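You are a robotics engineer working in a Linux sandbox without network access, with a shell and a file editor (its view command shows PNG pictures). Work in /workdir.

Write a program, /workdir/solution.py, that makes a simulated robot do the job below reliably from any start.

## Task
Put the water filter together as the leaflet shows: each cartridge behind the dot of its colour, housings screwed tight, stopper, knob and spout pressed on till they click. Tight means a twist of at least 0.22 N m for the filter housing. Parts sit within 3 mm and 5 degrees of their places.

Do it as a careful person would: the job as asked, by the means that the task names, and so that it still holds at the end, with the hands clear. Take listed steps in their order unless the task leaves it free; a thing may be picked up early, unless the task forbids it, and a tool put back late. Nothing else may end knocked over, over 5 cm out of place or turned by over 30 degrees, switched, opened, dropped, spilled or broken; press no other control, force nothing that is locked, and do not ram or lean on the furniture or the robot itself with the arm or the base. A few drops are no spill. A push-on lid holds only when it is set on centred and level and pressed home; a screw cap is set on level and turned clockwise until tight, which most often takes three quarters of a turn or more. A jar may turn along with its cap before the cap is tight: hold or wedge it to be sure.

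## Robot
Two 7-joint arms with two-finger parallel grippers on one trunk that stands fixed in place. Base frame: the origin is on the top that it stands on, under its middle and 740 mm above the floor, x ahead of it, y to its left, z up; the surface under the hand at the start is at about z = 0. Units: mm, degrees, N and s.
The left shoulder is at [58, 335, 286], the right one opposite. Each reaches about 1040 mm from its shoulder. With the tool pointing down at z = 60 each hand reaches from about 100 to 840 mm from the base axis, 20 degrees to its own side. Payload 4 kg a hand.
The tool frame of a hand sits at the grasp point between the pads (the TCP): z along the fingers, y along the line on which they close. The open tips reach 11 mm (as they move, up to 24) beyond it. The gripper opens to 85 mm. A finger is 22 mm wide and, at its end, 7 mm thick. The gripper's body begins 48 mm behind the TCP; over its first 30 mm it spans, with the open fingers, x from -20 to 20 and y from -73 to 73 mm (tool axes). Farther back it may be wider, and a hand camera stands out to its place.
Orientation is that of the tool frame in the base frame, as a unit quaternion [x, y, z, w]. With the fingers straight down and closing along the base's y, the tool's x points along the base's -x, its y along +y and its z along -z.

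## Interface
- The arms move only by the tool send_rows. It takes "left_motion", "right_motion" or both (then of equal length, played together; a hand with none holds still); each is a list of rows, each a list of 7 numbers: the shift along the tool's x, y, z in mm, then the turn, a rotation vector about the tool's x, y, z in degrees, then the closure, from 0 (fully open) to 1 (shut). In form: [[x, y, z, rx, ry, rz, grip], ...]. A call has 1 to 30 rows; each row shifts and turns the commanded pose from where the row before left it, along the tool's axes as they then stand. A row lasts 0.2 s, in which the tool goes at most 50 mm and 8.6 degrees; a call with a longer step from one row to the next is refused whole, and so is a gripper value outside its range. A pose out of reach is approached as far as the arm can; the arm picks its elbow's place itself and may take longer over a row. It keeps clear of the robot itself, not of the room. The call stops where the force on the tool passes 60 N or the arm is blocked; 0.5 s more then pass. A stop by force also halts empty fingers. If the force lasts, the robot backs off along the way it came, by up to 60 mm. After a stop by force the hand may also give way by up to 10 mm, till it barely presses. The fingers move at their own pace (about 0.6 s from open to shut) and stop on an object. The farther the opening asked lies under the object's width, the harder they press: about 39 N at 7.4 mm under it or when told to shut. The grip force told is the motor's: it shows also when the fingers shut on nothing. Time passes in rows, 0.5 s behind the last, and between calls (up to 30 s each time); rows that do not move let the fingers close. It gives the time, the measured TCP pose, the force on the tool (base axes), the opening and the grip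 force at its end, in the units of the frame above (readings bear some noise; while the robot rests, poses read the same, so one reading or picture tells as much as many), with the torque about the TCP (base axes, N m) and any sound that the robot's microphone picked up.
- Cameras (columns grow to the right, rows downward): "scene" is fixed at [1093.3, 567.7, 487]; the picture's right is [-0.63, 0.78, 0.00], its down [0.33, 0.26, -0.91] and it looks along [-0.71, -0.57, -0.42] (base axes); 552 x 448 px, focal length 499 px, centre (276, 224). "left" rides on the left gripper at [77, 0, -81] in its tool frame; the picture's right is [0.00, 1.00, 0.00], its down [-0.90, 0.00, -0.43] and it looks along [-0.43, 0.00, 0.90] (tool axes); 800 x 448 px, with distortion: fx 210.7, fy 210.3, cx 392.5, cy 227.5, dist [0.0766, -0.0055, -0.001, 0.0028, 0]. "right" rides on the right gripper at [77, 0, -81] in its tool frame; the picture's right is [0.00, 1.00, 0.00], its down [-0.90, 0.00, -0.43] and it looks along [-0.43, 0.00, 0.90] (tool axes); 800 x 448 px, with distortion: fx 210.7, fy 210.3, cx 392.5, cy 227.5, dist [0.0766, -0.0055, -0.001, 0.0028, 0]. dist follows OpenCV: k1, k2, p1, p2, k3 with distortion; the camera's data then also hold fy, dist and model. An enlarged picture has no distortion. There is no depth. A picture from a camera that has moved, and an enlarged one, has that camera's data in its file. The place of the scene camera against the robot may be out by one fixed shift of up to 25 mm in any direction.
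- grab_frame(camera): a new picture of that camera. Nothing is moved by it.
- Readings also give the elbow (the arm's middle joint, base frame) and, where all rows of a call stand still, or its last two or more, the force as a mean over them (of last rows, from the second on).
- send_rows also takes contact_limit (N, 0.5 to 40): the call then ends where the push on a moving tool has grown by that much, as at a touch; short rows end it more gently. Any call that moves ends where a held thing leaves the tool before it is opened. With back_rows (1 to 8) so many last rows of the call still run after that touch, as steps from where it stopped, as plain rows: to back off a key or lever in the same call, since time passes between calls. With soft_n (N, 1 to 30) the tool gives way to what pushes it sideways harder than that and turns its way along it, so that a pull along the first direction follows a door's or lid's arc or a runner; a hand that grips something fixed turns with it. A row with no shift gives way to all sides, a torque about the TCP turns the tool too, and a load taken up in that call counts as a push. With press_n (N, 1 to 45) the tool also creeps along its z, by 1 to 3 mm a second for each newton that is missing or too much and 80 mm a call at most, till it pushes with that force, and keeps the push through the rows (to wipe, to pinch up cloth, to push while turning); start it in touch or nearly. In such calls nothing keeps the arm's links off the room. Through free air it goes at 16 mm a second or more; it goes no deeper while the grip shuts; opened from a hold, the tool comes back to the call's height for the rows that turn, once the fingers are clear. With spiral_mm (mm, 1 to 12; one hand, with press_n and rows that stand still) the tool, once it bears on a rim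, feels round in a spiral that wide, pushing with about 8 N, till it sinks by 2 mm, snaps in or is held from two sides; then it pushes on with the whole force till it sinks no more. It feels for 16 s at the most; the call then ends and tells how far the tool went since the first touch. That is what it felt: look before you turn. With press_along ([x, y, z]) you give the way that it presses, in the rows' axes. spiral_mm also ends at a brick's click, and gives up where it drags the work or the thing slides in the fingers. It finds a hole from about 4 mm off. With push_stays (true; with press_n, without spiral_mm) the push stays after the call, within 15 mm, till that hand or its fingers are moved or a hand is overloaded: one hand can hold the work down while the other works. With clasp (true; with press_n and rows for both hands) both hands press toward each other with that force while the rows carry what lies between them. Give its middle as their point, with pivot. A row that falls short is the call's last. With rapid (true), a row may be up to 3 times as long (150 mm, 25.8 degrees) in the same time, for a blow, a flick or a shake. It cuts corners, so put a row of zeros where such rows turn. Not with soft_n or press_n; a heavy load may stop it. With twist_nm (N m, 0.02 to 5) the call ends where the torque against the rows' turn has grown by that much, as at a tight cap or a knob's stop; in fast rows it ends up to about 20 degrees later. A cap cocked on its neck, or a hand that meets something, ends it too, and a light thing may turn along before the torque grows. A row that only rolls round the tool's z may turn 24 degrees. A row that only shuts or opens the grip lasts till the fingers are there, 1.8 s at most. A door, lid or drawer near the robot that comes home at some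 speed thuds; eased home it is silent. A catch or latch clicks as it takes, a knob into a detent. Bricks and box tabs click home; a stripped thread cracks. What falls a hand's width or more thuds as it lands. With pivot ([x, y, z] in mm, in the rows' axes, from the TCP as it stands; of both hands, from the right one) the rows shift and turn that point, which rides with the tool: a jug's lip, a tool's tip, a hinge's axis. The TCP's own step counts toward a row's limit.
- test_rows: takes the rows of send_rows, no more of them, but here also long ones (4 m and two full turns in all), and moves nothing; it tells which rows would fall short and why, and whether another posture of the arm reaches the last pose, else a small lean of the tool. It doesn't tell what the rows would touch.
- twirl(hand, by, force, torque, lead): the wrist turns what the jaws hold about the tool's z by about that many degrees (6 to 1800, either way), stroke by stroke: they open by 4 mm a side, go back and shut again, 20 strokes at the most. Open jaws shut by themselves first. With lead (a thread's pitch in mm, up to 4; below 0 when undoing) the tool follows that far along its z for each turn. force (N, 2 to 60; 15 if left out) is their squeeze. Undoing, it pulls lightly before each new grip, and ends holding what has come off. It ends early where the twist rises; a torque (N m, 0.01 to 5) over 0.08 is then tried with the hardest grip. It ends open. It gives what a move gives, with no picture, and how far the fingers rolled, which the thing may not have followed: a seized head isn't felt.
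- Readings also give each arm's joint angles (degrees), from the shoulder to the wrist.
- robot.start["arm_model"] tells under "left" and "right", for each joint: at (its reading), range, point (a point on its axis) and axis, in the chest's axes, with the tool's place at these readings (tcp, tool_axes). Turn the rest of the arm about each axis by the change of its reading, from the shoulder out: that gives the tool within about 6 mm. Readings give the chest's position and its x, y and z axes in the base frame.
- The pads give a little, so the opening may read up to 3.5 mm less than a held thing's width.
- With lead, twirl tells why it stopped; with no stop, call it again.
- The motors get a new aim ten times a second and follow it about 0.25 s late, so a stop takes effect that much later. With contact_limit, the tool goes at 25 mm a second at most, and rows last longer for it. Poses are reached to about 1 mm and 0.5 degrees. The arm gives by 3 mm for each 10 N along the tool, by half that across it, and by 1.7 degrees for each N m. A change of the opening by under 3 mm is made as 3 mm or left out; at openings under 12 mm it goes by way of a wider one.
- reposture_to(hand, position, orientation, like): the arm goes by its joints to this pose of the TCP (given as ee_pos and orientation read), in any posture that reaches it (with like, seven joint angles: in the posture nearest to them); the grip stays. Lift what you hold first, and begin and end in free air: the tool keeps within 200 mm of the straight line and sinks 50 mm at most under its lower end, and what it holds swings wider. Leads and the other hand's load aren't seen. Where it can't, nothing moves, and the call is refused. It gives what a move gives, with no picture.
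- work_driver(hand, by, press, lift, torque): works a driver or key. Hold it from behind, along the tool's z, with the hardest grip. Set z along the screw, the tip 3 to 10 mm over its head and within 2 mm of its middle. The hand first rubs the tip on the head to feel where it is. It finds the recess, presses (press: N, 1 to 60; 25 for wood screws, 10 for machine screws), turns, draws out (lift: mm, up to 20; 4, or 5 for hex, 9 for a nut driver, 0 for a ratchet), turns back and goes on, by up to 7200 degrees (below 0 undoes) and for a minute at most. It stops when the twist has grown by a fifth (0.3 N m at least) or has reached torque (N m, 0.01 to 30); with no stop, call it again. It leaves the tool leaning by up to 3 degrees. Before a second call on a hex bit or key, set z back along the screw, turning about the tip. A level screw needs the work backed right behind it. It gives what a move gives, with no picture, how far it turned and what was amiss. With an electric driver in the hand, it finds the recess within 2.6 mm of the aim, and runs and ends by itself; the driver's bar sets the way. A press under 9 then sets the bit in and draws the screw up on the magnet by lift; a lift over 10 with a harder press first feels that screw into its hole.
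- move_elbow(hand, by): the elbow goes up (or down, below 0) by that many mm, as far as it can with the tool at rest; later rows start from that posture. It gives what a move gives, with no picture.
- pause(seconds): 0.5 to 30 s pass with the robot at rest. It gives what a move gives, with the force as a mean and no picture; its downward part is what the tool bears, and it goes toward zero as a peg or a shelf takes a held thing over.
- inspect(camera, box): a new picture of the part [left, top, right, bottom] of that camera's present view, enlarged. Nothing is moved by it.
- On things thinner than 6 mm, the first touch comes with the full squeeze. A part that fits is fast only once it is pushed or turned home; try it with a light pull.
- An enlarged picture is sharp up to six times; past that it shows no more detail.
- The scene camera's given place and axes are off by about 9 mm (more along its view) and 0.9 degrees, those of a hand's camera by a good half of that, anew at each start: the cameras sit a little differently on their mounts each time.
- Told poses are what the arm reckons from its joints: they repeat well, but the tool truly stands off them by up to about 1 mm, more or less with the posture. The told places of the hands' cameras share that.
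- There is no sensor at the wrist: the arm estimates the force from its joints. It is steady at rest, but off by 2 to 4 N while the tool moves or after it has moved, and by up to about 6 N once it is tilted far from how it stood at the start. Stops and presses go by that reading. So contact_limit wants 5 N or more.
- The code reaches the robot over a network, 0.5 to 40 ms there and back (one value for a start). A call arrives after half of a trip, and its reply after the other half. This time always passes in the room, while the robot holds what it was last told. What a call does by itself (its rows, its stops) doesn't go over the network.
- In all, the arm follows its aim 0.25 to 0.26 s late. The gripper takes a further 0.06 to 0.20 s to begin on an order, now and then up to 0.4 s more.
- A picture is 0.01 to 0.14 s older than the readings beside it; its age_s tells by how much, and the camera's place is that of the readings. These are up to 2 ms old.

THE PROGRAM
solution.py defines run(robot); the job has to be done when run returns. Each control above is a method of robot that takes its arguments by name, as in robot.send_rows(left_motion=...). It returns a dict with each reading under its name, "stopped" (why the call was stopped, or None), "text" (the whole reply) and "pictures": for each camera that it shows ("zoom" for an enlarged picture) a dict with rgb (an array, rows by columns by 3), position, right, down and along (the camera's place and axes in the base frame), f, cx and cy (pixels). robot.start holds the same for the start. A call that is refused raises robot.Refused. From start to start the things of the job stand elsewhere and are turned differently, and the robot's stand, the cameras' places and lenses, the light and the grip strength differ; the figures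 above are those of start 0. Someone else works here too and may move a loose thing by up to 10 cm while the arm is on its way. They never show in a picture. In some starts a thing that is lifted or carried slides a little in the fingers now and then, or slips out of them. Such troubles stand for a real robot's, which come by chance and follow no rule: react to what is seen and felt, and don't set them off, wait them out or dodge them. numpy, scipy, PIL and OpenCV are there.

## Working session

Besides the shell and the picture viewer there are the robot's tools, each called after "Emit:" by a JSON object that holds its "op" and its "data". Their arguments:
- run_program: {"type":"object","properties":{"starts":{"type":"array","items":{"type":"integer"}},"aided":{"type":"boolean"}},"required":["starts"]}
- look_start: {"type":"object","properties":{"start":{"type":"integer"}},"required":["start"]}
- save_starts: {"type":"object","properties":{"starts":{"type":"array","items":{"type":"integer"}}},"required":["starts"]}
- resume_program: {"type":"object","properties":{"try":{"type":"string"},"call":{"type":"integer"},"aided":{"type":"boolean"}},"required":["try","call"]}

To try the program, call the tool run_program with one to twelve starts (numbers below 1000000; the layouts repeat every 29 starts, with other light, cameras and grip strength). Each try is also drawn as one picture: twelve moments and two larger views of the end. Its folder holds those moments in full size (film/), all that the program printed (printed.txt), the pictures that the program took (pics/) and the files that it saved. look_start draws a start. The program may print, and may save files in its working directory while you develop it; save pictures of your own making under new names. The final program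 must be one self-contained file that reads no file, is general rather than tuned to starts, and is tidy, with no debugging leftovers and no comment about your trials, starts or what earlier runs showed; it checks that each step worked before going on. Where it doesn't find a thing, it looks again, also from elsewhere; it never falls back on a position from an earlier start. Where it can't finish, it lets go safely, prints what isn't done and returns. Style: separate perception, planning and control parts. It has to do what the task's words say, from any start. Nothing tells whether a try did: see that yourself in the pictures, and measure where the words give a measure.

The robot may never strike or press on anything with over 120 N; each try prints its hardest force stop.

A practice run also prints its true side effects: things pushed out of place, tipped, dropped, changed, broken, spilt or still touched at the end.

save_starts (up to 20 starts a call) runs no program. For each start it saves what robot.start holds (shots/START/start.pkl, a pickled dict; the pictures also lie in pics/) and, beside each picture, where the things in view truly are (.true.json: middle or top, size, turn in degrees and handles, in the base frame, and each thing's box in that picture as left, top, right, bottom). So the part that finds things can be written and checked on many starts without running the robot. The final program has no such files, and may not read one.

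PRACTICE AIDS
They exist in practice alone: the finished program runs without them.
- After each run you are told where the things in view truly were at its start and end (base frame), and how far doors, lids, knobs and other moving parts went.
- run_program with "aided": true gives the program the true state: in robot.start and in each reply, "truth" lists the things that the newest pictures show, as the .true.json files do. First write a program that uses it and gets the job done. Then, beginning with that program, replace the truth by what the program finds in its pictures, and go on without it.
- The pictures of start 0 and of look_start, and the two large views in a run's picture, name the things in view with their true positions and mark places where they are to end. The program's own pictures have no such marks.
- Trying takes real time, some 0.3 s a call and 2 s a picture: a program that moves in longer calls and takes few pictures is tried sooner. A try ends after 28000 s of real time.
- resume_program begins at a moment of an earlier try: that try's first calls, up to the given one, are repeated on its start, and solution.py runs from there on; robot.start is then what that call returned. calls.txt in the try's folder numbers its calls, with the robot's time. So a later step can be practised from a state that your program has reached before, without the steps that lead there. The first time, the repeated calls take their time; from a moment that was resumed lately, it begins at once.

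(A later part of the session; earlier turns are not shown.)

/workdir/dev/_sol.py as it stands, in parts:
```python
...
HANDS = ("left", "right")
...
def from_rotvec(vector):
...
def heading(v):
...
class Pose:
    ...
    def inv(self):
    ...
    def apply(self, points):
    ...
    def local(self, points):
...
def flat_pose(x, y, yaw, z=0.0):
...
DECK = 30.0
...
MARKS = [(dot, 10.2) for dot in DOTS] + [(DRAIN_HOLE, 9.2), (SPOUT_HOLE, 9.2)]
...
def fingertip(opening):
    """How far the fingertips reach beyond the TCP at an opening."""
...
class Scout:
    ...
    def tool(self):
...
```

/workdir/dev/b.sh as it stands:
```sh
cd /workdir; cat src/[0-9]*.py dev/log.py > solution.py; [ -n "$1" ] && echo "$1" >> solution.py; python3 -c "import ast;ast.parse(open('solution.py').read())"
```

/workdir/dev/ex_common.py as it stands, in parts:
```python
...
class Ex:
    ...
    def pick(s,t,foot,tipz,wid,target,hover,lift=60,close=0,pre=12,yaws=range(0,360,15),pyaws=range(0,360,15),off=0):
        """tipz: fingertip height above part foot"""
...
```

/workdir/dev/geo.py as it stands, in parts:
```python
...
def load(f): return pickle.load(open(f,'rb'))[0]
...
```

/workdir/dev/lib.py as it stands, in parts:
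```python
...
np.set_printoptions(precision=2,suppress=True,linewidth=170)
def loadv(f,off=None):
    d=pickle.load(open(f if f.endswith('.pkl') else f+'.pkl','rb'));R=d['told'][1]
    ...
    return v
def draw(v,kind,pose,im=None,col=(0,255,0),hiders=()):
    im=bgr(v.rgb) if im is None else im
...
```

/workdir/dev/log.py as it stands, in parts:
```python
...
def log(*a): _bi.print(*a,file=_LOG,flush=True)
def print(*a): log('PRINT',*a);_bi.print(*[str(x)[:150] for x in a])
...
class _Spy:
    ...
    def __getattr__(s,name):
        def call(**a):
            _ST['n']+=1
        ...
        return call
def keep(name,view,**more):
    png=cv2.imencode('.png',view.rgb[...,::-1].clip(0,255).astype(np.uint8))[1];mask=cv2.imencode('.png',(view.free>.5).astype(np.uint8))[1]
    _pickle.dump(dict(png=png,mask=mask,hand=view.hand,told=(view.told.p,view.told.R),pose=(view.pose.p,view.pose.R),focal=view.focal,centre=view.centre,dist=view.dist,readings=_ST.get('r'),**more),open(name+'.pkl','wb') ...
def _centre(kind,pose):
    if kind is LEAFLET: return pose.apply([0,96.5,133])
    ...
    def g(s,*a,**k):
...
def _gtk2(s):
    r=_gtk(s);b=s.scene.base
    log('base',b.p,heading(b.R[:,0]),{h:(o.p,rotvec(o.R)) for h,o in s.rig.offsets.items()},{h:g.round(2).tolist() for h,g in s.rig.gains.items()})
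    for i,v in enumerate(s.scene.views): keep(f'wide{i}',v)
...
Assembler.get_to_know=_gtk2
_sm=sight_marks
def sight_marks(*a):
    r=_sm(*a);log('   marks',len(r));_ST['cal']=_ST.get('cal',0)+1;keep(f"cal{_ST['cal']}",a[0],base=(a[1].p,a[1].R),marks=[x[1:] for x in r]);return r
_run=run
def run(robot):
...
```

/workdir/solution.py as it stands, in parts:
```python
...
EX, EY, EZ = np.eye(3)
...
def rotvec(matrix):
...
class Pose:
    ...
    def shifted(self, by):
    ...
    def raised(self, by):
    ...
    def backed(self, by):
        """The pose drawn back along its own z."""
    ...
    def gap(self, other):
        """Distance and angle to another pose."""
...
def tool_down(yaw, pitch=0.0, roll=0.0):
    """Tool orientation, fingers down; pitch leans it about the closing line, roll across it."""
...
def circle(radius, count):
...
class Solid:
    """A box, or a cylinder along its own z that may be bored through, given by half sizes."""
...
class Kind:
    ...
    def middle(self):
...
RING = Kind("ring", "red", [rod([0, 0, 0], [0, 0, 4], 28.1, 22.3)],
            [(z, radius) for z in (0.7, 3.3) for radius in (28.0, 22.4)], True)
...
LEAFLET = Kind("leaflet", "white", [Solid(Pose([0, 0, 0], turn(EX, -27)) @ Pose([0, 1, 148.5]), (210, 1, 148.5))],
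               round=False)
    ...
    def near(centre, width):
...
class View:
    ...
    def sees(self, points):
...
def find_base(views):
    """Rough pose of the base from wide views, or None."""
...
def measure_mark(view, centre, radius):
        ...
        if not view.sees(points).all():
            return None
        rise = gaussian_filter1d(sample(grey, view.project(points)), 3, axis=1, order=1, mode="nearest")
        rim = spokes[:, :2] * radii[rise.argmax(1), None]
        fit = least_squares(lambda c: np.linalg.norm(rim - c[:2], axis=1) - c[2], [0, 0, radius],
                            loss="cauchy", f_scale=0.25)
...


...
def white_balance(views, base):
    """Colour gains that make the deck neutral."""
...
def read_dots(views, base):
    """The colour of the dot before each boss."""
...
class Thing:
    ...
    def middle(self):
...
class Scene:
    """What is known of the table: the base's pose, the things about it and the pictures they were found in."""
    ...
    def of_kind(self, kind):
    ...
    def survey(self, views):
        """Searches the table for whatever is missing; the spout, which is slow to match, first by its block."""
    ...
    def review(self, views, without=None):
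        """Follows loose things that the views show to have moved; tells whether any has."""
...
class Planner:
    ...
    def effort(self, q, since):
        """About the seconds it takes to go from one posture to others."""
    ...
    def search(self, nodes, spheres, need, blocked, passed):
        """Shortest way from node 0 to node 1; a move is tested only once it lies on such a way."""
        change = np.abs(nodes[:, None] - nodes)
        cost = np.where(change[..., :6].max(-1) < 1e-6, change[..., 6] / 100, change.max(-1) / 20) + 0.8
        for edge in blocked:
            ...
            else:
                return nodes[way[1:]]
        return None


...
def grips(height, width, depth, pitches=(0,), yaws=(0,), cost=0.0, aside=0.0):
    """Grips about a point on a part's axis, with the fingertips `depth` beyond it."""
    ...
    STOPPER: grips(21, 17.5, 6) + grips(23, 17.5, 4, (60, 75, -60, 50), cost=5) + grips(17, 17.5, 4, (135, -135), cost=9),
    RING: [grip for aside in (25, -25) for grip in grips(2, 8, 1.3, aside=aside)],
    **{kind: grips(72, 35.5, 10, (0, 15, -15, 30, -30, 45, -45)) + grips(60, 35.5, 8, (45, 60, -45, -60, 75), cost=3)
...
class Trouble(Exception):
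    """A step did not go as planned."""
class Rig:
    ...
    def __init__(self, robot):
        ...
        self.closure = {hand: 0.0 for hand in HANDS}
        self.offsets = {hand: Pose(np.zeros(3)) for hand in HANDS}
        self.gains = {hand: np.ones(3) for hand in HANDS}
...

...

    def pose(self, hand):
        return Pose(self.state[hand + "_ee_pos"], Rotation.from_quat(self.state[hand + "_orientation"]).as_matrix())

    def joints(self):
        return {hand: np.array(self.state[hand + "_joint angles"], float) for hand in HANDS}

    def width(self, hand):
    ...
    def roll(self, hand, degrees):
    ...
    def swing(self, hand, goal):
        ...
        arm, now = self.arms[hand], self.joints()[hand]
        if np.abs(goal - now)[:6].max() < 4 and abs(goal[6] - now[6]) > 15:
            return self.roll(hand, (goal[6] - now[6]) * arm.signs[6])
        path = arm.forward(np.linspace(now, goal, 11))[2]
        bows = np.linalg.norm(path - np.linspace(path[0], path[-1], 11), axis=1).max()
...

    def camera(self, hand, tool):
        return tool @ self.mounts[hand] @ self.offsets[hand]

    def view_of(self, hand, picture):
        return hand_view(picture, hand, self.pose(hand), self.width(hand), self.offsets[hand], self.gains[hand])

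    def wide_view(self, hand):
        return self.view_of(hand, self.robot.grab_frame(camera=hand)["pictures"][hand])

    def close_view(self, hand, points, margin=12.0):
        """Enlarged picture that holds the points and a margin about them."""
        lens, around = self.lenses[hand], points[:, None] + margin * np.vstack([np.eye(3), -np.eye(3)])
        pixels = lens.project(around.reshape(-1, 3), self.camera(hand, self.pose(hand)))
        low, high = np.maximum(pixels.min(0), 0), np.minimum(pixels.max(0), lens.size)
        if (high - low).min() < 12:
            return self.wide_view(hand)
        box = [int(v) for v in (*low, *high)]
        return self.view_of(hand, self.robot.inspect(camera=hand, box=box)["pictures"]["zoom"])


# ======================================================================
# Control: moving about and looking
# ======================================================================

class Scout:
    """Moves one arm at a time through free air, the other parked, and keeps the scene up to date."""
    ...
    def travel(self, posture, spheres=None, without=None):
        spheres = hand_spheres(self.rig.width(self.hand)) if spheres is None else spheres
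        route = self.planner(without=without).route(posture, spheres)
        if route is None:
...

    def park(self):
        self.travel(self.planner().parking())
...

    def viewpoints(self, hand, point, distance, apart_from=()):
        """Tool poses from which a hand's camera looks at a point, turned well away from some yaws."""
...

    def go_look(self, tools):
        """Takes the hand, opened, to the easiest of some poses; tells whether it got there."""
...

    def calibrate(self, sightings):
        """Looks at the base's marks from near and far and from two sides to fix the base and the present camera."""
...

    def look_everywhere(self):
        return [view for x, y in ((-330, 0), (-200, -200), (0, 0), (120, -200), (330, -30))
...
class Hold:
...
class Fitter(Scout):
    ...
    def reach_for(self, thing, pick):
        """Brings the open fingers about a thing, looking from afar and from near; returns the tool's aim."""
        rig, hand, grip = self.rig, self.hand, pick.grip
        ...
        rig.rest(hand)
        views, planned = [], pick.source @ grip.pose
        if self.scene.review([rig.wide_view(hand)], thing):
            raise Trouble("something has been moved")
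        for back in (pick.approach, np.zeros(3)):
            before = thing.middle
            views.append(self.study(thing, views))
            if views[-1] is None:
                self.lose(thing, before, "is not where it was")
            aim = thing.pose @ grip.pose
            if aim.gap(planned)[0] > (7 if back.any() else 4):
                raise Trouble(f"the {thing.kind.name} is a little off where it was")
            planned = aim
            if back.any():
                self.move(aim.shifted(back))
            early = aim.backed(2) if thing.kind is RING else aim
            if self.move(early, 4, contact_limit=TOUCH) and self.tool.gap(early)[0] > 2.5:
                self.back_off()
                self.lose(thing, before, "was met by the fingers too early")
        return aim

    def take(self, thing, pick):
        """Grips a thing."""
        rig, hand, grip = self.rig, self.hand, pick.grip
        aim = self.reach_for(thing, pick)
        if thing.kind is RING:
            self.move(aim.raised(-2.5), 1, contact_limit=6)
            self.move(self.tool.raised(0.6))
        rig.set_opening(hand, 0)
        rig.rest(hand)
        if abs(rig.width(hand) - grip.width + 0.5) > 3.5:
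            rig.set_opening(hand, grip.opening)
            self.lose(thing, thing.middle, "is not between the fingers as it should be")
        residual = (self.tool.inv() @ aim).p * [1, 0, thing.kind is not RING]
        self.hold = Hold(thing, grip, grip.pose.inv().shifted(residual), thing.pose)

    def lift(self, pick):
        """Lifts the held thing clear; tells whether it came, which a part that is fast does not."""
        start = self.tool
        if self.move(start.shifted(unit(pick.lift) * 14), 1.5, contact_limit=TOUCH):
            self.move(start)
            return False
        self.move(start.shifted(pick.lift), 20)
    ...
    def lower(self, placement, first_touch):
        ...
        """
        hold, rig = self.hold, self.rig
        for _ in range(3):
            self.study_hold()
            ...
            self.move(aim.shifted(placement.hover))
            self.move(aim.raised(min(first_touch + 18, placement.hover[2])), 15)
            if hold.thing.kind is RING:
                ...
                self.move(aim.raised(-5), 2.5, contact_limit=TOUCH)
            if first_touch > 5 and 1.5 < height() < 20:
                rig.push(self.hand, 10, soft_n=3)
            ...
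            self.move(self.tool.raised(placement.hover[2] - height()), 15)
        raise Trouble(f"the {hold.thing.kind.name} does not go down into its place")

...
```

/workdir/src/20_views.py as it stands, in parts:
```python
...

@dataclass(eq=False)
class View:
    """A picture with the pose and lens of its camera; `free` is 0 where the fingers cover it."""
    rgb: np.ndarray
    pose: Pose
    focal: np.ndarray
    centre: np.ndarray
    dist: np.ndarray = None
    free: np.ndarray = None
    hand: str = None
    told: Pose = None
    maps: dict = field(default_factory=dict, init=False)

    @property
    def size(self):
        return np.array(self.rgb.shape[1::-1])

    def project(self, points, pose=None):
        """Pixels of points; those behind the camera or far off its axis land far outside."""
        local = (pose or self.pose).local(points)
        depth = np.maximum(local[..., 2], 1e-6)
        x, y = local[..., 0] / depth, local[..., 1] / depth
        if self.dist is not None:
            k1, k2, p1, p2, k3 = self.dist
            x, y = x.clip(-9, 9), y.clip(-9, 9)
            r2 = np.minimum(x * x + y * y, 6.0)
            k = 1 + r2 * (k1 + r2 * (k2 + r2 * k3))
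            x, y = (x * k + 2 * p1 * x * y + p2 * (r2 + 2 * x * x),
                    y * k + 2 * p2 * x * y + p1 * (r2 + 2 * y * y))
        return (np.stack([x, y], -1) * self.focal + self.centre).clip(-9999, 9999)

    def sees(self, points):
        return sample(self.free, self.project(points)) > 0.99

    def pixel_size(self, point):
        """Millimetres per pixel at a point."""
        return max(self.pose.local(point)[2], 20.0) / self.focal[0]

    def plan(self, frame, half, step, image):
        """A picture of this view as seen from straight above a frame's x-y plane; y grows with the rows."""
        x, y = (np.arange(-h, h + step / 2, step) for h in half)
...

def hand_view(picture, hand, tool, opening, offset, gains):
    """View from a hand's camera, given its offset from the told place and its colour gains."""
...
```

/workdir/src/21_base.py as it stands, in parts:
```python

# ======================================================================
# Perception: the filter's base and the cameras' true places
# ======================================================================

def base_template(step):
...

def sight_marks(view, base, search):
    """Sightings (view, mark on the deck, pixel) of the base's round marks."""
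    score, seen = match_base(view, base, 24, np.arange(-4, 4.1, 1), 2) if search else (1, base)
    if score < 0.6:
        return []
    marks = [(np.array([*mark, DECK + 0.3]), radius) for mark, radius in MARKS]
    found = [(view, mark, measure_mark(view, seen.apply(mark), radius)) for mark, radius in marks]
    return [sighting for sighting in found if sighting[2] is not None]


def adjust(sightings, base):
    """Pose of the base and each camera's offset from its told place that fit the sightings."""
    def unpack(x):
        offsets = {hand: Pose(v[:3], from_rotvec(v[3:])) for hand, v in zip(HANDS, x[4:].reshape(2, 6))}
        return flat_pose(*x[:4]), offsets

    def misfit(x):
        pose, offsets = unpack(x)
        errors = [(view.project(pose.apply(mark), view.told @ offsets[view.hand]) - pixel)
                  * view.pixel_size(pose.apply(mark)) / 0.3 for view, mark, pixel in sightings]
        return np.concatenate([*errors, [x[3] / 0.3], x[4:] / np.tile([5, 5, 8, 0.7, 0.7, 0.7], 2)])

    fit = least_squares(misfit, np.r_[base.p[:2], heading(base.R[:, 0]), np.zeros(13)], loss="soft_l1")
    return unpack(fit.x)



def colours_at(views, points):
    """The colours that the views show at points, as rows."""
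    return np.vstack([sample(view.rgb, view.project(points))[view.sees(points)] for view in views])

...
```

```bash
cd /workdir && git init -q . 2>/dev/null; printf 'runs\nshots\ndev/o\nstart0\n*.pkl\n__pycache__\n' > .gitignore; git add -A src dev/*.py dev/b.sh >/dev/null 2>&1; git -c user.name=a -c user.email=a@b commit -qm "before calibration rework" 2>&1 | tail -1
git mv src/30_kin.py src/12_kin.py
python3 - <<'EOF'
import re
def sub(path, a, b, n=1):
    s=open(path).read(); assert s.count(a)>=1,(path,a); open(path,'w').write(s.replace(a,b) if n==0 else s.replace(a,b,n))
sub('src/12_kin.py','\n# ======================================================================\n# Planning: arm kinematics','\n\n# ======================================================================\n# Shape of an arm')
s=open('src/20_views.py').read()
i=s.index('def hand_view(')
s=s[:i]+'''@dataclass(eq=False)
class Shot:
    """A picture from a hand's camera with that arm's readings, all as the robot tells them."""
    picture: dict
    hand: str
    tool: Pose
    joints: np.ndarray
    opening: float

    @cached_property
    def camera(self):
        axes = np.c_[self.picture["right"], self.picture["down"], self.picture["along"]]
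        return Pose(self.picture["position"], Rotation.from_matrix(axes).as_matrix())


def finger_mask(view, tool, opening):
    """A picture that is 0 where the gripper covers a view."""
    tip, y = fingertip(opening), opening / 2
    limbs = [[(x, b, z) for x in (-12, 12) for b, z in
              ((y - 0.5, tip + 1), (y + 9, tip + 1), (y - 0.5, tip - 40), (y + 17, tip - 30))],
             [(x, b, z) for x in (-20, 20) for b, z in
              ((y - 1, tip - 38), (y + 17, tip - 28), (y + 36, tip - 48), (76, -60), (8, -65))],
             [(x, b, z) for x in (-22, 22) for b in (-35, 35) for z in (-46, -62)]]
    mask = np.pad(np.ones(view.size[::-1] - 4, np.uint8), 2)
    for limb, side in product(limbs, (1, -1)):
        pixels = view.project(tool.apply(np.array(limb) * [1, side, 1]))
        cv2.fillConvexPoly(mask, cv2.convexHull(pixels.astype(np.int32)), 0)
    return mask.astype(np.float32)


# Usual size of the errors in a camera's place (mm), its axes and its arm's joint readings (degrees).
USUAL_ERRORS = np.array([5, 5, 8] + [0.7] * 3 + [0.09] * 7)


@dataclass
class Calibration:
    """How an arm and its camera differ from what the robot tells of them."""
    arm: Arm
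    errors: np.ndarray = field(default_factory=lambda: 0 * USUAL_ERRORS)
    gains: np.ndarray = field(default_factory=lambda: np.ones(3))

    @property
    def offset(self):
        return Pose(self.errors[:3], from_rotvec(self.errors[3:6]))

    def correction(self, joints):
        """What takes the told poses of the hand in a posture to the true ones."""
        true, told = map(Pose, *self.arm.forward(np.array([joints + self.errors[6:], joints]))[2:])
        return true @ told.inv()

    def camera(self, shot):
        return self.correction(shot.joints) @ shot.camera @ self.offset

    def view(self, shot):
        picture = shot.picture
        view = View((picture["rgb"] * self.gains).astype(np.float32), self.camera(shot),
                    np.array([picture["f"], picture.get("fy", picture["f"])]),
                    np.array([picture["cx"], picture["cy"]]), picture.get("dist"))
        view.free = finger_mask(view, self.correction(shot.joints) @ shot.tool, shot.opening)
        return view
'''
s=s.replace("    hand: str = None\n    told: Pose = None\n","")
open('src/20_views.py','w').write(s)

s=open('src/21_base.py').read()
i=s.index('def sight_marks(');j=s.index('def colours_at(')
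s=s[:i]+'''def sight_marks(view, base, search):
    """The base's round marks that a view shows, as rows of their place on the base and their pixel."""
    score, seen = match_base(view, base, 30, np.arange(-4, 4.1, 1), 2) if search else (1, base)
    marks = [(np.array([*mark, DECK + 0.3]), radius) for mark, radius in MARKS if score > 0.55]
    found = [(mark, measure_mark(view, seen.apply(mark), radius)) for mark, radius in marks]
    return np.array([[*mark, *pixel] for mark, pixel in found if pixel is not None]).reshape(-1, 5)


def adjust(shots, base, calibrations, search):
    """Pose of the base and calibrations that fit its marks in the shots, and how many marks each hand has seen."""
    views = [calibrations[shot.hand].view(shot) for shot in shots]
    sightings = [sight_marks(view, base, search) for view in views]

    def unpack(x):
        return flat_pose(*x[:4]), {hand: replace(calibrations[hand], errors=errors)
                                   for hand, errors in zip(HANDS, x[4:].reshape(2, -1))}

    def misfit(x):
        pose, guesses = unpack(x)
        gaps = [(view.project(pose.apply(marks[:, :3]), guesses[shot.hand].camera(shot)) - marks[:, 3:]).ravel()
                * view.pixel_size(base.p) for shot, view, marks in zip(shots, views, sightings)]
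        return np.r_[np.arcsinh(np.concatenate(gaps) / 0.25), x[3] / 0.15, x[4:] / np.tile(USUAL_ERRORS, 2)]

    start = np.r_[base.p[:2], heading(base.R[:, 0]), 0, *(calibrations[hand].errors for hand in HANDS)]
    solved = least_squares(misfit, start, x_scale=np.r_[5, 5, 1, 0.2, USUAL_ERRORS, USUAL_ERRORS], max_nfev=40)
    seen = {hand: sum(len(marks) for shot, marks in zip(shots, sightings) if shot.hand == hand) for hand in HANDS}
    return *unpack(solved.x), seen


'''+s[j:]
open('src/21_base.py','w').write(s)
EOF
python3 --version
cat > dev/t17.py <<'EOF'
import sys,time;sys.path.insert(0,'dev')
from lib import *
d=sys.argv[1];B0=np.array(list(map(float,sys.argv[2:5])))
st=pickle.load(open(d+'/start.pkl','rb'));chest=Pose(st['chest position'],np.array(st['chest axes']).T);arms={h:Arm(st['arm_model'][h],chest) for h in HANDS}
def shot(f):
    x=pickle.load(open(f,'rb'));r=x['readings'];h=x['hand'];R=x['told'][1]
    pic=dict(rgb=cv2.imdecode(x['png'],1)[...,::-1],position=x['told'][0],right=R[:,0],down=R[:,1],along=R[:,2],f=x['focal'][0],fy=x['focal'][1],cx=x['centre'][0],cy=x['centre'][1],dist=x['dist'])
    return Shot(pic,h,Pose(r[h+'_ee_pos'],Rotation.from_quat(r[h+'_orientation']).as_matrix()),np.array(r[h+'_joint angles']),r[h+'_gripper_width'])
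S=[shot(f'{d}/cal{i}.pkl') for i in range(1,len(glob.glob(d+'/cal*.pkl'))+1)]
def cal(S):
    base=flat_pose(*(B0+[5,-6,1]));C={h:Calibration(arms[h]) for h in HANDS}
    for search in (True,True,False):
        t=time.time();base,C,seen=adjust(S,base,C,search)
    print(seen,'base',base.p-[*B0[:2],0],round(heading(base.R[:,0])-B0[2],2),'t %.1f'%(time.time()-t))
    return base,C
bf,Cf=cal(S)
for h in HANDS: print(h,Cf[h].errors)
rng=np.random.default_rng(0)
for n in (4,4,6,6,6):
    sub=[s for h in HANDS for s in rng.choice([s for s in S if s.hand==h],n,replace=False)]
    b,C=cal(sub)
    # error of the tool against the base, and of a point seen at the fingers
    for h in HANDS:
        E=[];F=[]
        for s in S:
            if s.hand!=h: continue
            E.append(b.local((C[h].correction(s.joints)@s.tool).apply([0,0,30]))-bf.local((Cf[h].correction(s.joints)@s.tool).apply([0,0,30])))
            P=(Cf[h].correction(s.joints)@s.tool).apply([0,0,30]);L=Cf[h].camera(s).local(P)
            F.append((C[h].correction(s.joints)@s.tool).local(C[h].camera(s).apply(L))-[0,0,30])
        print('   ',n,h,'tool-vs-base max',np.abs(E).max(0),'seen at fingers',np.mean(F,0))
EOF
python3 dev/t17.py runs/015_start68 500 -35 180; grep -A3 -m1 "" runs/015_start68/printed.txt; python3 dev/t17.py runs/015_start63 335 100 -90; grep -E "^ ?(10|5) " dev/layouts.txt | cut -c1-200
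```

```text
bash: line 169: git: command not found
Python 3.13.15
Stopped: cal only
Not done: nothing is mounted.bash: git: command not found
Traceback (most recent call last):
  File "<stdin>", line 4, in <module>
  File "<stdin>", line 3, in sub
FileNotFoundError: [Errno 2] No such file or directory: 'src/12_kin.py'
Traceback (most recent call last):
  File "/workdir/dev/t17.py", line 9, in <module>
    S=[shot(f'{d}/cal{i}.pkl') for i in range(1,len(glob.glob(d+'/cal*.pkl'))+1)]
       ~~~~^^^^^^^^^^^^^^^^^^^
  File "/workdir/dev/t17.py", line 8, in shot
    return Shot(pic,h,Pose(r[h+'_ee_pos'],Rotation.from_quat(r[h+'_orientation']).as_matrix()),np.array(r[h+'_joint angles']),r[h+'_gripper_width'])
           ^^^^
NameError: name 'Shot' is not defined. Did you mean: 'shot'?
Traceback (most recent call last):
  File "/workdir/dev/t17.py", line 9, in <module>
    S=[shot(f'{d}/cal{i}.pkl') for i in range(1,len(glob.glob(d+'/cal*.pkl'))+1)]
       ~~~~^^^^^^^^^^^^^^^^^^^
  File "/workdir/dev/t17.py", line 8, in shot
    return Shot(pic,h,Pose(r[h+'_ee_pos'],Rotation.from_quat(r[h+'_orientation']).as_matrix()),np.array(r[h+'_joint angles']),r[h+'_gripper_width'])
           ^^^^
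NameError: name 'Shot' is not defined. Did you mean: 'shot'?
```

```bash
cd /workdir && rm -f .gitignore && mkdir -p bak && cp -r src bak/src_01 && mv src/30_kin.py src/12_kin.py
cat > dev/ed.py <<'EOF'
import glob
def _f(p): return glob.glob(f'/workdir/src/{p}*.py')[0] if not '/' in p else p
def sub(p,a,b):
    p=_f(p);s=open(p).read(); assert s.count(a)==1,(p,s.count(a),a[:80]); open(p,'w').write(s.replace(a,b))
def cut(p,a,z,b):
    """replace from a up to (not including) z; z None = end"""
    p=_f(p);s=open(p).read(); assert s.count(a)==1,(p,s.count(a),a[:80]);i=s.index(a);j=len(s) if z is None else s.index(z,i+1); open(p,'w').write(s[:i]+b+s[j:])
EOF
PYTHONPATH=dev python3 - <<'EOF'
from ed import *
sub('12','\n# ======================================================================\n# Planning: arm kinematics','\n\n# ======================================================================\n# Shape of an arm')
cut('20','def hand_view(',None,'''@dataclass(eq=False)
class Shot:
    """A picture from a hand's camera with that arm's readings, all as the robot tells them."""
    picture: dict
    hand: str
    tool: Pose
    joints: np.ndarray
    opening: float

    @cached_property
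    def camera(self):
        axes = np.c_[self.picture["right"], self.picture["down"], self.picture["along"]]
        return Pose(self.picture["position"], Rotation.from_matrix(axes).as_matrix())


def finger_mask(view, tool, opening):
    """A picture that is 0 where the gripper covers a view."""
    tip, y = fingertip(opening), opening / 2
    limbs = [[(x, b, z) for x in (-12, 12) for b, z in
              ((y - 0.5, tip + 1), (y + 9, tip + 1), (y - 0.5, tip - 40), (y + 17, tip - 30))],
             [(x, b, z) for x in (-20, 20) for b, z in
              ((y - 1, tip - 38), (y + 17, tip - 28), (y + 36, tip - 48), (76, -60), (8, -65))],
             [(x, b, z) for x in (-22, 22) for b in (-35, 35) for z in (-46, -62)]]
    mask = np.pad(np.ones(view.size[::-1] - 4, np.uint8), 2)
    for limb, side in product(limbs, (1, -1)):
        pixels = view.project(tool.apply(np.array(limb) * [1, side, 1]))
        cv2.fillConvexPoly(mask, cv2.convexHull(pixels.astype(np.int32)), 0)
    return mask.astype(np.float32)


# Usual size of the errors in a camera's place (mm), its axes and its arm's joint readings (degrees).
USUAL_ERRORS = np.array([5, 5, 8] + [0.7] * 3 + [0.09] * 7)


@dataclass
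class Calibration:
    """How an arm and its camera differ from what the robot tells of them."""
    arm: Arm
    errors: np.ndarray = field(default_factory=lambda: 0 * USUAL_ERRORS)
    gains: np.ndarray = field(default_factory=lambda: np.ones(3))

    @property
    def offset(self):
        return Pose(self.errors[:3], from_rotvec(self.errors[3:6]))

    def correction(self, joints):
        """What takes the told poses of the hand in a posture to the true ones."""
        true, told = map(Pose, *self.arm.forward(np.array([joints + self.errors[6:], joints]))[2:])
        return true @ told.inv()

    def camera(self, shot):
        return self.correction(shot.joints) @ shot.camera @ self.offset

    def view(self, shot):
        picture = shot.picture
        view = View((picture["rgb"] * self.gains).astype(np.float32), self.camera(shot),
                    np.array([picture["f"], picture.get("fy", picture["f"])]),
                    np.array([picture["cx"], picture["cy"]]), picture.get("dist"))
        view.free = finger_mask(view, self.correction(shot.joints) @ shot.tool, shot.opening)
        return view
''')
sub('20',"    hand: str = None\n    told: Pose = None\n","")
cut('21','def sight_marks(','def colours_at(','''def sight_marks(view, base, search):
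    """The base's round marks that a view shows, as rows of their place on the base and their pixel."""
    score, seen = match_base(view, base, 30, np.arange(-4, 4.1, 1), 2) if search else (1, base)
    marks = [(np.array([*mark, DECK + 0.3]), radius) for mark, radius in MARKS if score > 0.55]
    found = [(mark, measure_mark(view, seen.apply(mark), radius)) for mark, radius in marks]
    return np.array([[*mark, *pixel] for mark, pixel in found if pixel is not None]).reshape(-1, 5)


def adjust(shots, base, calibrations, search):
    """Pose of the base and calibrations that fit its marks in the shots, and how many marks each hand has seen."""
    views = [calibrations[shot.hand].view(shot) for shot in shots]
    sightings = [sight_marks(view, base, search) for view in views]

    def unpack(x):
        return flat_pose(*x[:4]), {hand: replace(calibrations[hand], errors=errors)
                                   for hand, errors in zip(HANDS, x[4:].reshape(2, -1))}

    def misfit(x):
        pose, guesses = unpack(x)
        gaps = [(view.project(pose.apply(marks[:, :3]), guesses[shot.hand].camera(shot)) - marks[:, 3:]).ravel()
                * view.pixel_size(base.p) for shot, view, marks in zip(shots, views, sightings)]
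        return np.r_[np.arcsinh(np.concatenate(gaps) / 0.25), x[3] / 0.15, x[4:] / np.tile(USUAL_ERRORS, 2)]

    start = np.r_[base.p[:2], heading(base.R[:, 0]), 0, *(calibrations[hand].errors for hand in HANDS)]
    solved = least_squares(misfit, start, x_scale=np.r_[5, 5, 1, 0.2, USUAL_ERRORS, USUAL_ERRORS], max_nfev=40)
    seen = {hand: sum(len(marks) for shot, marks in zip(shots, sightings) if shot.hand == hand) for hand in HANDS}
    return *unpack(solved.x), seen


''')
EOF
python3 dev/t17.py runs/015_start68 500 -35 180; python3 dev/t17.py runs/015_start63 335 100 -90; head -c 600 dev/layouts.txt
```

```text
{'left': 60, 'right': 59} base [ 0.59 -0.21  0.34] -0.05 t 3.1
left [ 0.3  -5.81 10.31 -0.13 -0.26  0.54  0.15  0.01 -0.01  0.04 -0.02  0.13  0.01]
right [ 6.07 -2.66 -7.31 -0.73 -0.02  0.34 -0.06  0.02  0.   -0.04  0.01  0.02 -0.01]
{'left': 20, 'right': 20} base [0.76 0.02 0.03] -359.89 t 0.8
    4 left tool-vs-base max [0.4  0.51 0.86] seen at fingers [-0.14 -0.05  0.37]
    4 right tool-vs-base max [0.19 0.52 0.48] seen at fingers [-0.08 -0.19  0.32]
{'left': 20, 'right': 19} base [ 0.56 -0.2   0.02] -0.15 t 0.8
    4 left tool-vs-base max [0.18 0.15 0.4 ] seen at fingers [-0.06  0.07  0.19]
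    4 right tool-vs-base max [0.18 0.32 0.31] seen at fingers [-0.19 -0.29  0.05]
{'left': 30, 'right': 30} base [0.51 0.33 0.14] -359.94 t 1.3
    6 left tool-vs-base max [0.4  0.18 0.18] seen at fingers [-0.2  -0.47 -0.18]
    6 right tool-vs-base max [0.18 0.39 0.34] seen at fingers [0.17 0.05 0.21]
{'left': 30, 'right': 30} base [ 1.28 -0.23  0.19] -0.05 t 1.4
    6 left tool-vs-base max [0.3  0.34 0.51] seen at fingers [-0.26 -0.08  0.39]
    6 right tool-vs-base max [0.24 0.51 0.65] seen at fingers [ 0.16 -0.25  0.58]
{'left': 30, 'right': 30} base [ 0.56 -0.16  0.15] -0.0 t 1.3
    6 left tool-vs-base max [0.14 0.22 0.28] seen at fingers [-0.09  0.08  0.11]
    6 right tool-vs-base max [0.17 0.11 0.4 ] seen at fingers [-0.09 -0.05  0.04]
{'left': 60, 'right': 60} base [-0.39  0.09  0.45] 0.0 t 2.9
left [ 3.8   1.11 -8.16 -0.07  0.09 -0.19 -0.08  0.    0.02  0.01 -0.05 -0.02  0.  ]
right [ 4.21 -0.65 -2.88  0.06 -0.23  0.49  0.    0.   -0.02  0.04  0.01  0.03 -0.01]
{'left': 20, 'right': 20} base [-0.42 -0.19  0.02] -0.02 t 0.8
    4 left tool-vs-base max [0.3  0.12 0.6 ] seen at fingers [ 0.06 -0.3   0.45]
    4 right tool-vs-base max [0.27 0.12 0.59] seen at fingers [-0.08  0.01  0.45]
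{'left': 20, 'right': 20} base [-0.3  -0.52  0.02] -0.02 t 0.8
    4 left tool-vs-base max [0.44 0.24 0.82] seen at fingers [-0.28 -0.02  0.65]
    4 right tool-vs-base max [0.33 0.3  0.52] seen at fingers [-0.12 -0.19 -0.04]
{'left': 30, 'right': 30} base [-0.25  0.02  0.2 ] 0.08 t 1.7
    6 left tool-vs-base max [0.19 0.2  0.33] seen at fingers [-0.24 -0.06  0.24]
    6 right tool-vs-base max [0.26 0.21 0.31] seen at fingers [ 0.42 -0.15  0.22]
{'left': 30, 'right': 30} base [-0.6   0.06  0.21] 0.03 t 1.4
    6 left tool-vs-base max [0.18 0.18 0.33] seen at fingers [ 0.17 -0.12  0.35]
    6 right tool-vs-base max [0.35 0.12 0.42] seen at fingers [-0.29  0.07 -0.19]
{'left': 30, 'right': 30} base [-0.06 -0.02  0.25] -0.08 t 1.6
    6 left tool-vs-base max [0.35 0.35 0.56] seen at fingers [-0.02  0.04  0.42]
    6 right tool-vs-base max [0.11 0.22 0.26] seen at fingers [ 0.25 -0.18  0.23]
== 0 scene [1093.3  567.7  487. ] 498.8 L [426.0, 172.2, 358.1] R [434.6, -150.9, 279.8] chest [0.0, 0.1, 285.8]
    black cartridge [598.0, -168.0, 44.0] [36.0, 34.0, 88.0] 3.0 0 [0.0, 88.0] 
    drain stopper [489.0, 180.0, 25.0] [18.0, 18.0, 29.0] -165.0 0 [11.0, 40.0] 
    filter housing [281.0, 85.0, 62.0] [57.0, 57.0, 124.0] -175.0 0 [0.0, 124.0] 
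    filter housing [278.0, -100.0, 62.0] [57.0, 57.0, 124.0] 168.0 0 [0.0, 124.0] 
    filter housing [136.0, 45.0, 27.0] [57.0, 57.0, 124.0] -14.0 91 [-2.0, 57.0] 
    filter leaflet [473.0, -309.0, 133.0] [420.0, 193.0, 265.0] -180.0 0 [0.0, 
```

```bash
cd /workdir && PYTHONPATH=dev python3 - <<'EOF'
from ed import *
cut('40',"        self.offsets = {hand: Pose","    def call(",'''        self.calibrations = {hand: Calibration(self.arms[hand]) for hand in HANDS}
        shots = {hand: self.shot(hand, self.state["pictures"][hand]) for hand in HANDS}
        self.lenses = {hand: self.calibrations[hand].view(shots[hand]) for hand in HANDS}
        self.mounts = {hand: shots[hand].tool.inv() @ shots[hand].camera for hand in HANDS}

''')
cut('40',"    def pose(self, hand):","    def joints(",'''    def told_pose(self, hand):
        return Pose(self.state[hand + "_ee_pos"], Rotation.from_quat(self.state[hand + "_orientation"]).as_matrix())

    def pose(self, hand):
        return self.calibrations[hand].correction(self.joints()[hand]) @ self.told_pose(hand)

''')
sub('40','''        if np.abs(goal - now)[:6].max() < 4 and abs(goal[6] - now[6]) > 15:
            return self.roll(hand, (goal[6] - now[6]) * arm.signs[6])
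''','')
cut('40',"    def camera(self, hand, tool):",None,'''    def camera(self, hand, tool):
        return tool @ self.mounts[hand] @ self.calibrations[hand].offset

    def shot(self, hand, picture):
        return Shot(picture, hand, self.told_pose(hand), self.joints()[hand], self.width(hand))

    def wide_shot(self, hand):
        return self.shot(hand, self.robot.grab_frame(camera=hand)["pictures"][hand])

    def close_shot(self, hand, points, margin):
        """Enlarged picture that holds the points and a margin about them."""
        lens, around = self.lenses[hand], points[:, None] + margin * np.vstack([np.eye(3), -np.eye(3)])
        pixels = lens.project(around.reshape(-1, 3), self.camera(hand, self.pose(hand)))
        low, high = np.maximum(pixels.min(0), 0), np.minimum(pixels.max(0), lens.size)
        if (high - low).min() < 12:
            return self.wide_shot(hand)
        box = [int(v) for v in (*low, *high)]
        return self.shot(hand, self.robot.inspect(camera=hand, box=box)["pictures"]["zoom"])

    def wide_view(self, hand):
        return self.calibrations[hand].view(self.wide_shot(hand))

    def close_view(self, hand, points, margin=12.0):
        return self.calibrations[hand].view(self.close_shot(hand, points, margin))
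''')
cut('41',"        route = self.planner(without=without).route(posture, spheres)","    def park(",'''        for _ in range(4):
            route = self.planner(without=without).route(posture, spheres)
            if route is None:
                break
            for waypoint in route:
                stopped = self.rig.swing(self.hand, waypoint)
                if stopped:
                    raise Trouble(stopped)
                if waypoint is not route[-1] and np.abs(self.rig.joints()[self.hand] - waypoint).max() > 8:
                    break
            else:
                return
        raise Trouble(f"no clear way for the {self.hand} arm")

''')
sub('31',"                return nodes[way[1:]]","                return list(nodes[way[1:]])")
sub('31',"        return None\n\n\n    def way_out","        return None\n\n    def way_out")
sub('31',"np.where(change[..., :6].max(-1) < 1e-6, change[..., 6] / 100, change.max(-1) / 20) + 0.8","self.effort(nodes[:, None], nodes) + 0.8")
sub('31',"        change = np.abs(nodes[:, None] - nodes)\n","")
cut('41',"    def viewpoints(","    def go_look(",'''    def viewpoints(self, hand, point, distance, used_yaws=(), apart=120, pitches=(0, 20, -15)):
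        """Tool poses from which a hand's camera looks at a point, turned well away from some yaws."""
        focus = self.rig.mounts[hand].apply(EZ * distance)
        turns = [tool_down(yaw, pitch) for yaw in range(0, 360, 20) for pitch in pitches
                 if all(abs((yaw - used + 180) % 360 - 180) >= apart for used in used_yaws)]
        tools = [Pose(point - R @ focus, R) for R in turns]
        return [tool for tool in tools if tool.p[2] > 170]

''')
cut('41',"    def calibrate(self, sightings):","    def look_everywhere(",'''    def look_about(self):
        """Takes close shots of the base's marks from all sides and wide shots of the table; returns both lists."""
        base, rig, hand, close, wide, yaws = self.scene.base, self.rig, self.hand, [], [], []
        marks = np.array([[*mark, DECK] for mark, _ in MARKS])
        rims = base.apply(marks[:, None] + circle(15, 4))

        def shows_marks(tool):
            return replace(rig.lenses[hand], pose=rig.camera(hand, tool)).sees(rims).all(1).sum() >= 4

        for x, distance, pitch in (0, 390, 0), (0, 390, 0), (-60, 280, 20), (60, 300, -15), (30, 270, 0), (-30, 320, 25):
            for apart in (120, 55, 25, 0):
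                tools = self.viewpoints(hand, base.apply([x, -40, DECK]), distance, yaws, apart, [pitch])
                if self.go_look([tool for tool in tools if shows_marks(tool)]):
                    yaws.append(heading(-self.tool.R[:, 0]))
                    close.append(rig.close_shot(hand, base.apply(marks), 65))
                    wide += [rig.wide_shot(hand)] if distance > 350 else []
                    break
        for x in (-300, 300):
            if self.go_look(self.viewpoints(hand, base.apply([x, -60, 0]), 400)):
                wide.append(rig.wide_shot(hand))
        return close, wide

    def calibrate(self):
        """Measures the base's pose and the errors of arms and cameras; returns wide views of the table."""
        rig, scene, close, wide = self.rig, self.scene, [], []
        for hand in HANDS:
            self.use(hand)
            for shots, more in zip((close, wide), self.look_about()):
                shots += more
        for search in (True, True, False):
            scene.base, rig.calibrations, seen = adjust(close, scene.base, rig.calibrations, search)
        if min(seen.values()) < 10:
            raise Trouble("the base's marks are not to be made out")
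        for hand, calibration in rig.calibrations.items():
            calibration.gains = white_balance([calibration.view(shot) for shot in wide if shot.hand == hand], scene.base)
        return [rig.calibrations[shot.hand].view(shot) for shot in wide]

    def get_to_know(self):
        """Finds the base and all things; returns the colours of the dots."""
        scene = self.scene = Scene(self.find_base())
        self.unseen = [Solid(scene.base @ Pose([50, 250, 135]), (320, 170, 135)), Solid(Pose(EZ * 70), (2000, 2000, 70))]
        self.hand = "right"
        views = self.calibrate()
        scene.survey(views)
        if not all(thing.pose for thing in scene.things):
            scene.survey(views + self.look_everywhere())
        self.unseen = [] if scene.of_kind(LEAFLET)[0].pose else self.unseen[:1]
        return read_dots(views, scene.base)

''')
sub('32',"grips(2, 8, 1.3, aside=aside)","grips(2, 8, -0.6, aside=aside)")
cut('42',"        views, planned = [], pick.source @ grip.pose","    def lift(",'''        if self.scene.review([rig.wide_view(hand)], thing):
            raise Trouble("something has been moved")
        views = [self.confirm(thing, [], 7)]
        aim = thing.pose @ grip.pose
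        self.move(aim.shifted(pick.approach))
        for back in (24, 8, 0):
            if self.move(aim.backed(back), 4, contact_limit=TOUCH) and self.tool.gap(aim)[0] > 2.5:
                self.lose(thing, thing.middle, "was met by the fingers too early")
        self.confirm(thing, views, 4)
        aim = thing.pose @ grip.pose
        if self.tool.gap(aim)[0] > 1.5:
            self.move(aim, 2, contact_limit=TOUCH)

    def confirm(self, thing, views, tolerance):
        """Takes a close look at a thing that is about to be gripped, and returns that view."""
        before = thing.middle
        view = self.study(thing, views)
        if view is None:
            self.lose(thing, before, "is not where it was")
        if np.linalg.norm(thing.middle - before) > tolerance:
            raise Trouble(f"the {thing.kind.name} is a little off where it was")
        return view

    def take(self, thing, pick):
        """Grips a thing; a ring is so thin that the fingertips first feel for what it lies on."""
        rig, hand, grip = self.rig, self.hand, pick.grip
        self.reach_for(thing, pick)
        if thing.kind is RING:
            if self.move((thing.pose @ grip.pose).raised(-6.5), 1, contact_limit=6):
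                thing.pose = thing.pose.raised(self.tool.p[2] - fingertip(grip.opening) + 2 - thing.middle[2])
            self.move(self.tool.raised(0.9))
        rig.set_opening(hand, 0)
        rig.rest(hand)
        if abs(rig.width(hand) - grip.width + 0.5) > 3.5:
            rig.set_opening(hand, grip.opening)
            self.lose(thing, thing.middle, "is not between the fingers as it should be")
        residual = (self.tool.inv() @ thing.pose @ grip.pose).p * [1, 0, 1]
        self.hold = Hold(thing, grip, grip.pose.inv().shifted(residual), thing.pose)

''')
sub('42',"looking from afar and from near; returns the tool's aim.","looking from afar and from near.")
cut('42',"            self.move(aim.raised(min(first_touch + 18","            if first_touch > 5 and 1.5",'''            stages = [first_touch + 20, first_touch + 6] + [18, 8] * (first_touch > 30) + [0 if kind is RING else -5]
            for stage in stages:
                if self.move(aim.raised(min(stage, placement.hover[2])), 5 if stage > 0 else 2, contact_limit=TOUCH):
                    break
''')
sub('42',"        hold, rig = self.hold, self.rig\n        for _ in range(3):","        hold, kind, rig = self.hold, self.hold.thing.kind, self.rig\n        for _ in range(3):")
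sub('42','f"the {hold.thing.kind.name} does not go down','f"the {kind.name} does not go down')
# dev log
L='dev/log.py'
cut(L,"def keep(name,view,**more):","def _centre(",'''def keep(name,view,**more):
    png=cv2.imencode('.png',view.rgb[...,::-1].clip(0,255).astype(np.uint8))[1];mask=cv2.imencode('.png',(view.free>.5).astype(np.uint8))[1]
    _pickle.dump(dict(png=png,mask=mask,pose=(view.pose.p,view.pose.R),focal=view.focal,centre=view.centre,dist=view.dist,readings=_ST.get('r'),**more),open(name+'.pkl','wb'))
''')
sub(L,"{h:(o.p,rotvec(o.R)) for h,o in s.rig.offsets.items()},{h:g.round(2).tolist() for h,g in s.rig.gains.items()}","{h:c.errors.round(2).tolist() for h,c in s.rig.calibrations.items()}")
cut(L,"_sm=sight_marks","_run=run",'''_adj=adjust
def adjust(*a):
    r=_adj(*a);log('   marks',r[2],r[0].p);return r
''')
cut('dev/lib.py',"def loadv(","def draw(",'''def loadv(f):
    d=pickle.load(open(f if f.endswith('.pkl') else f+'.pkl','rb'))
    v=View(cv2.imdecode(d['png'],1)[...,::-1].astype(np.float32),Pose(*d['pose']),d['focal'],d['centre'],d['dist'],cv2.imdecode(d['mask'],0).astype(np.float32))
    v.d={k:x for k,x in d.items() if k not in('rgb','png','mask')}
    return v
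''')
EOF
sh dev/b.sh; python3 -m pyflakes solution.py 2>/dev/null | head
```

```text
(no output)
```

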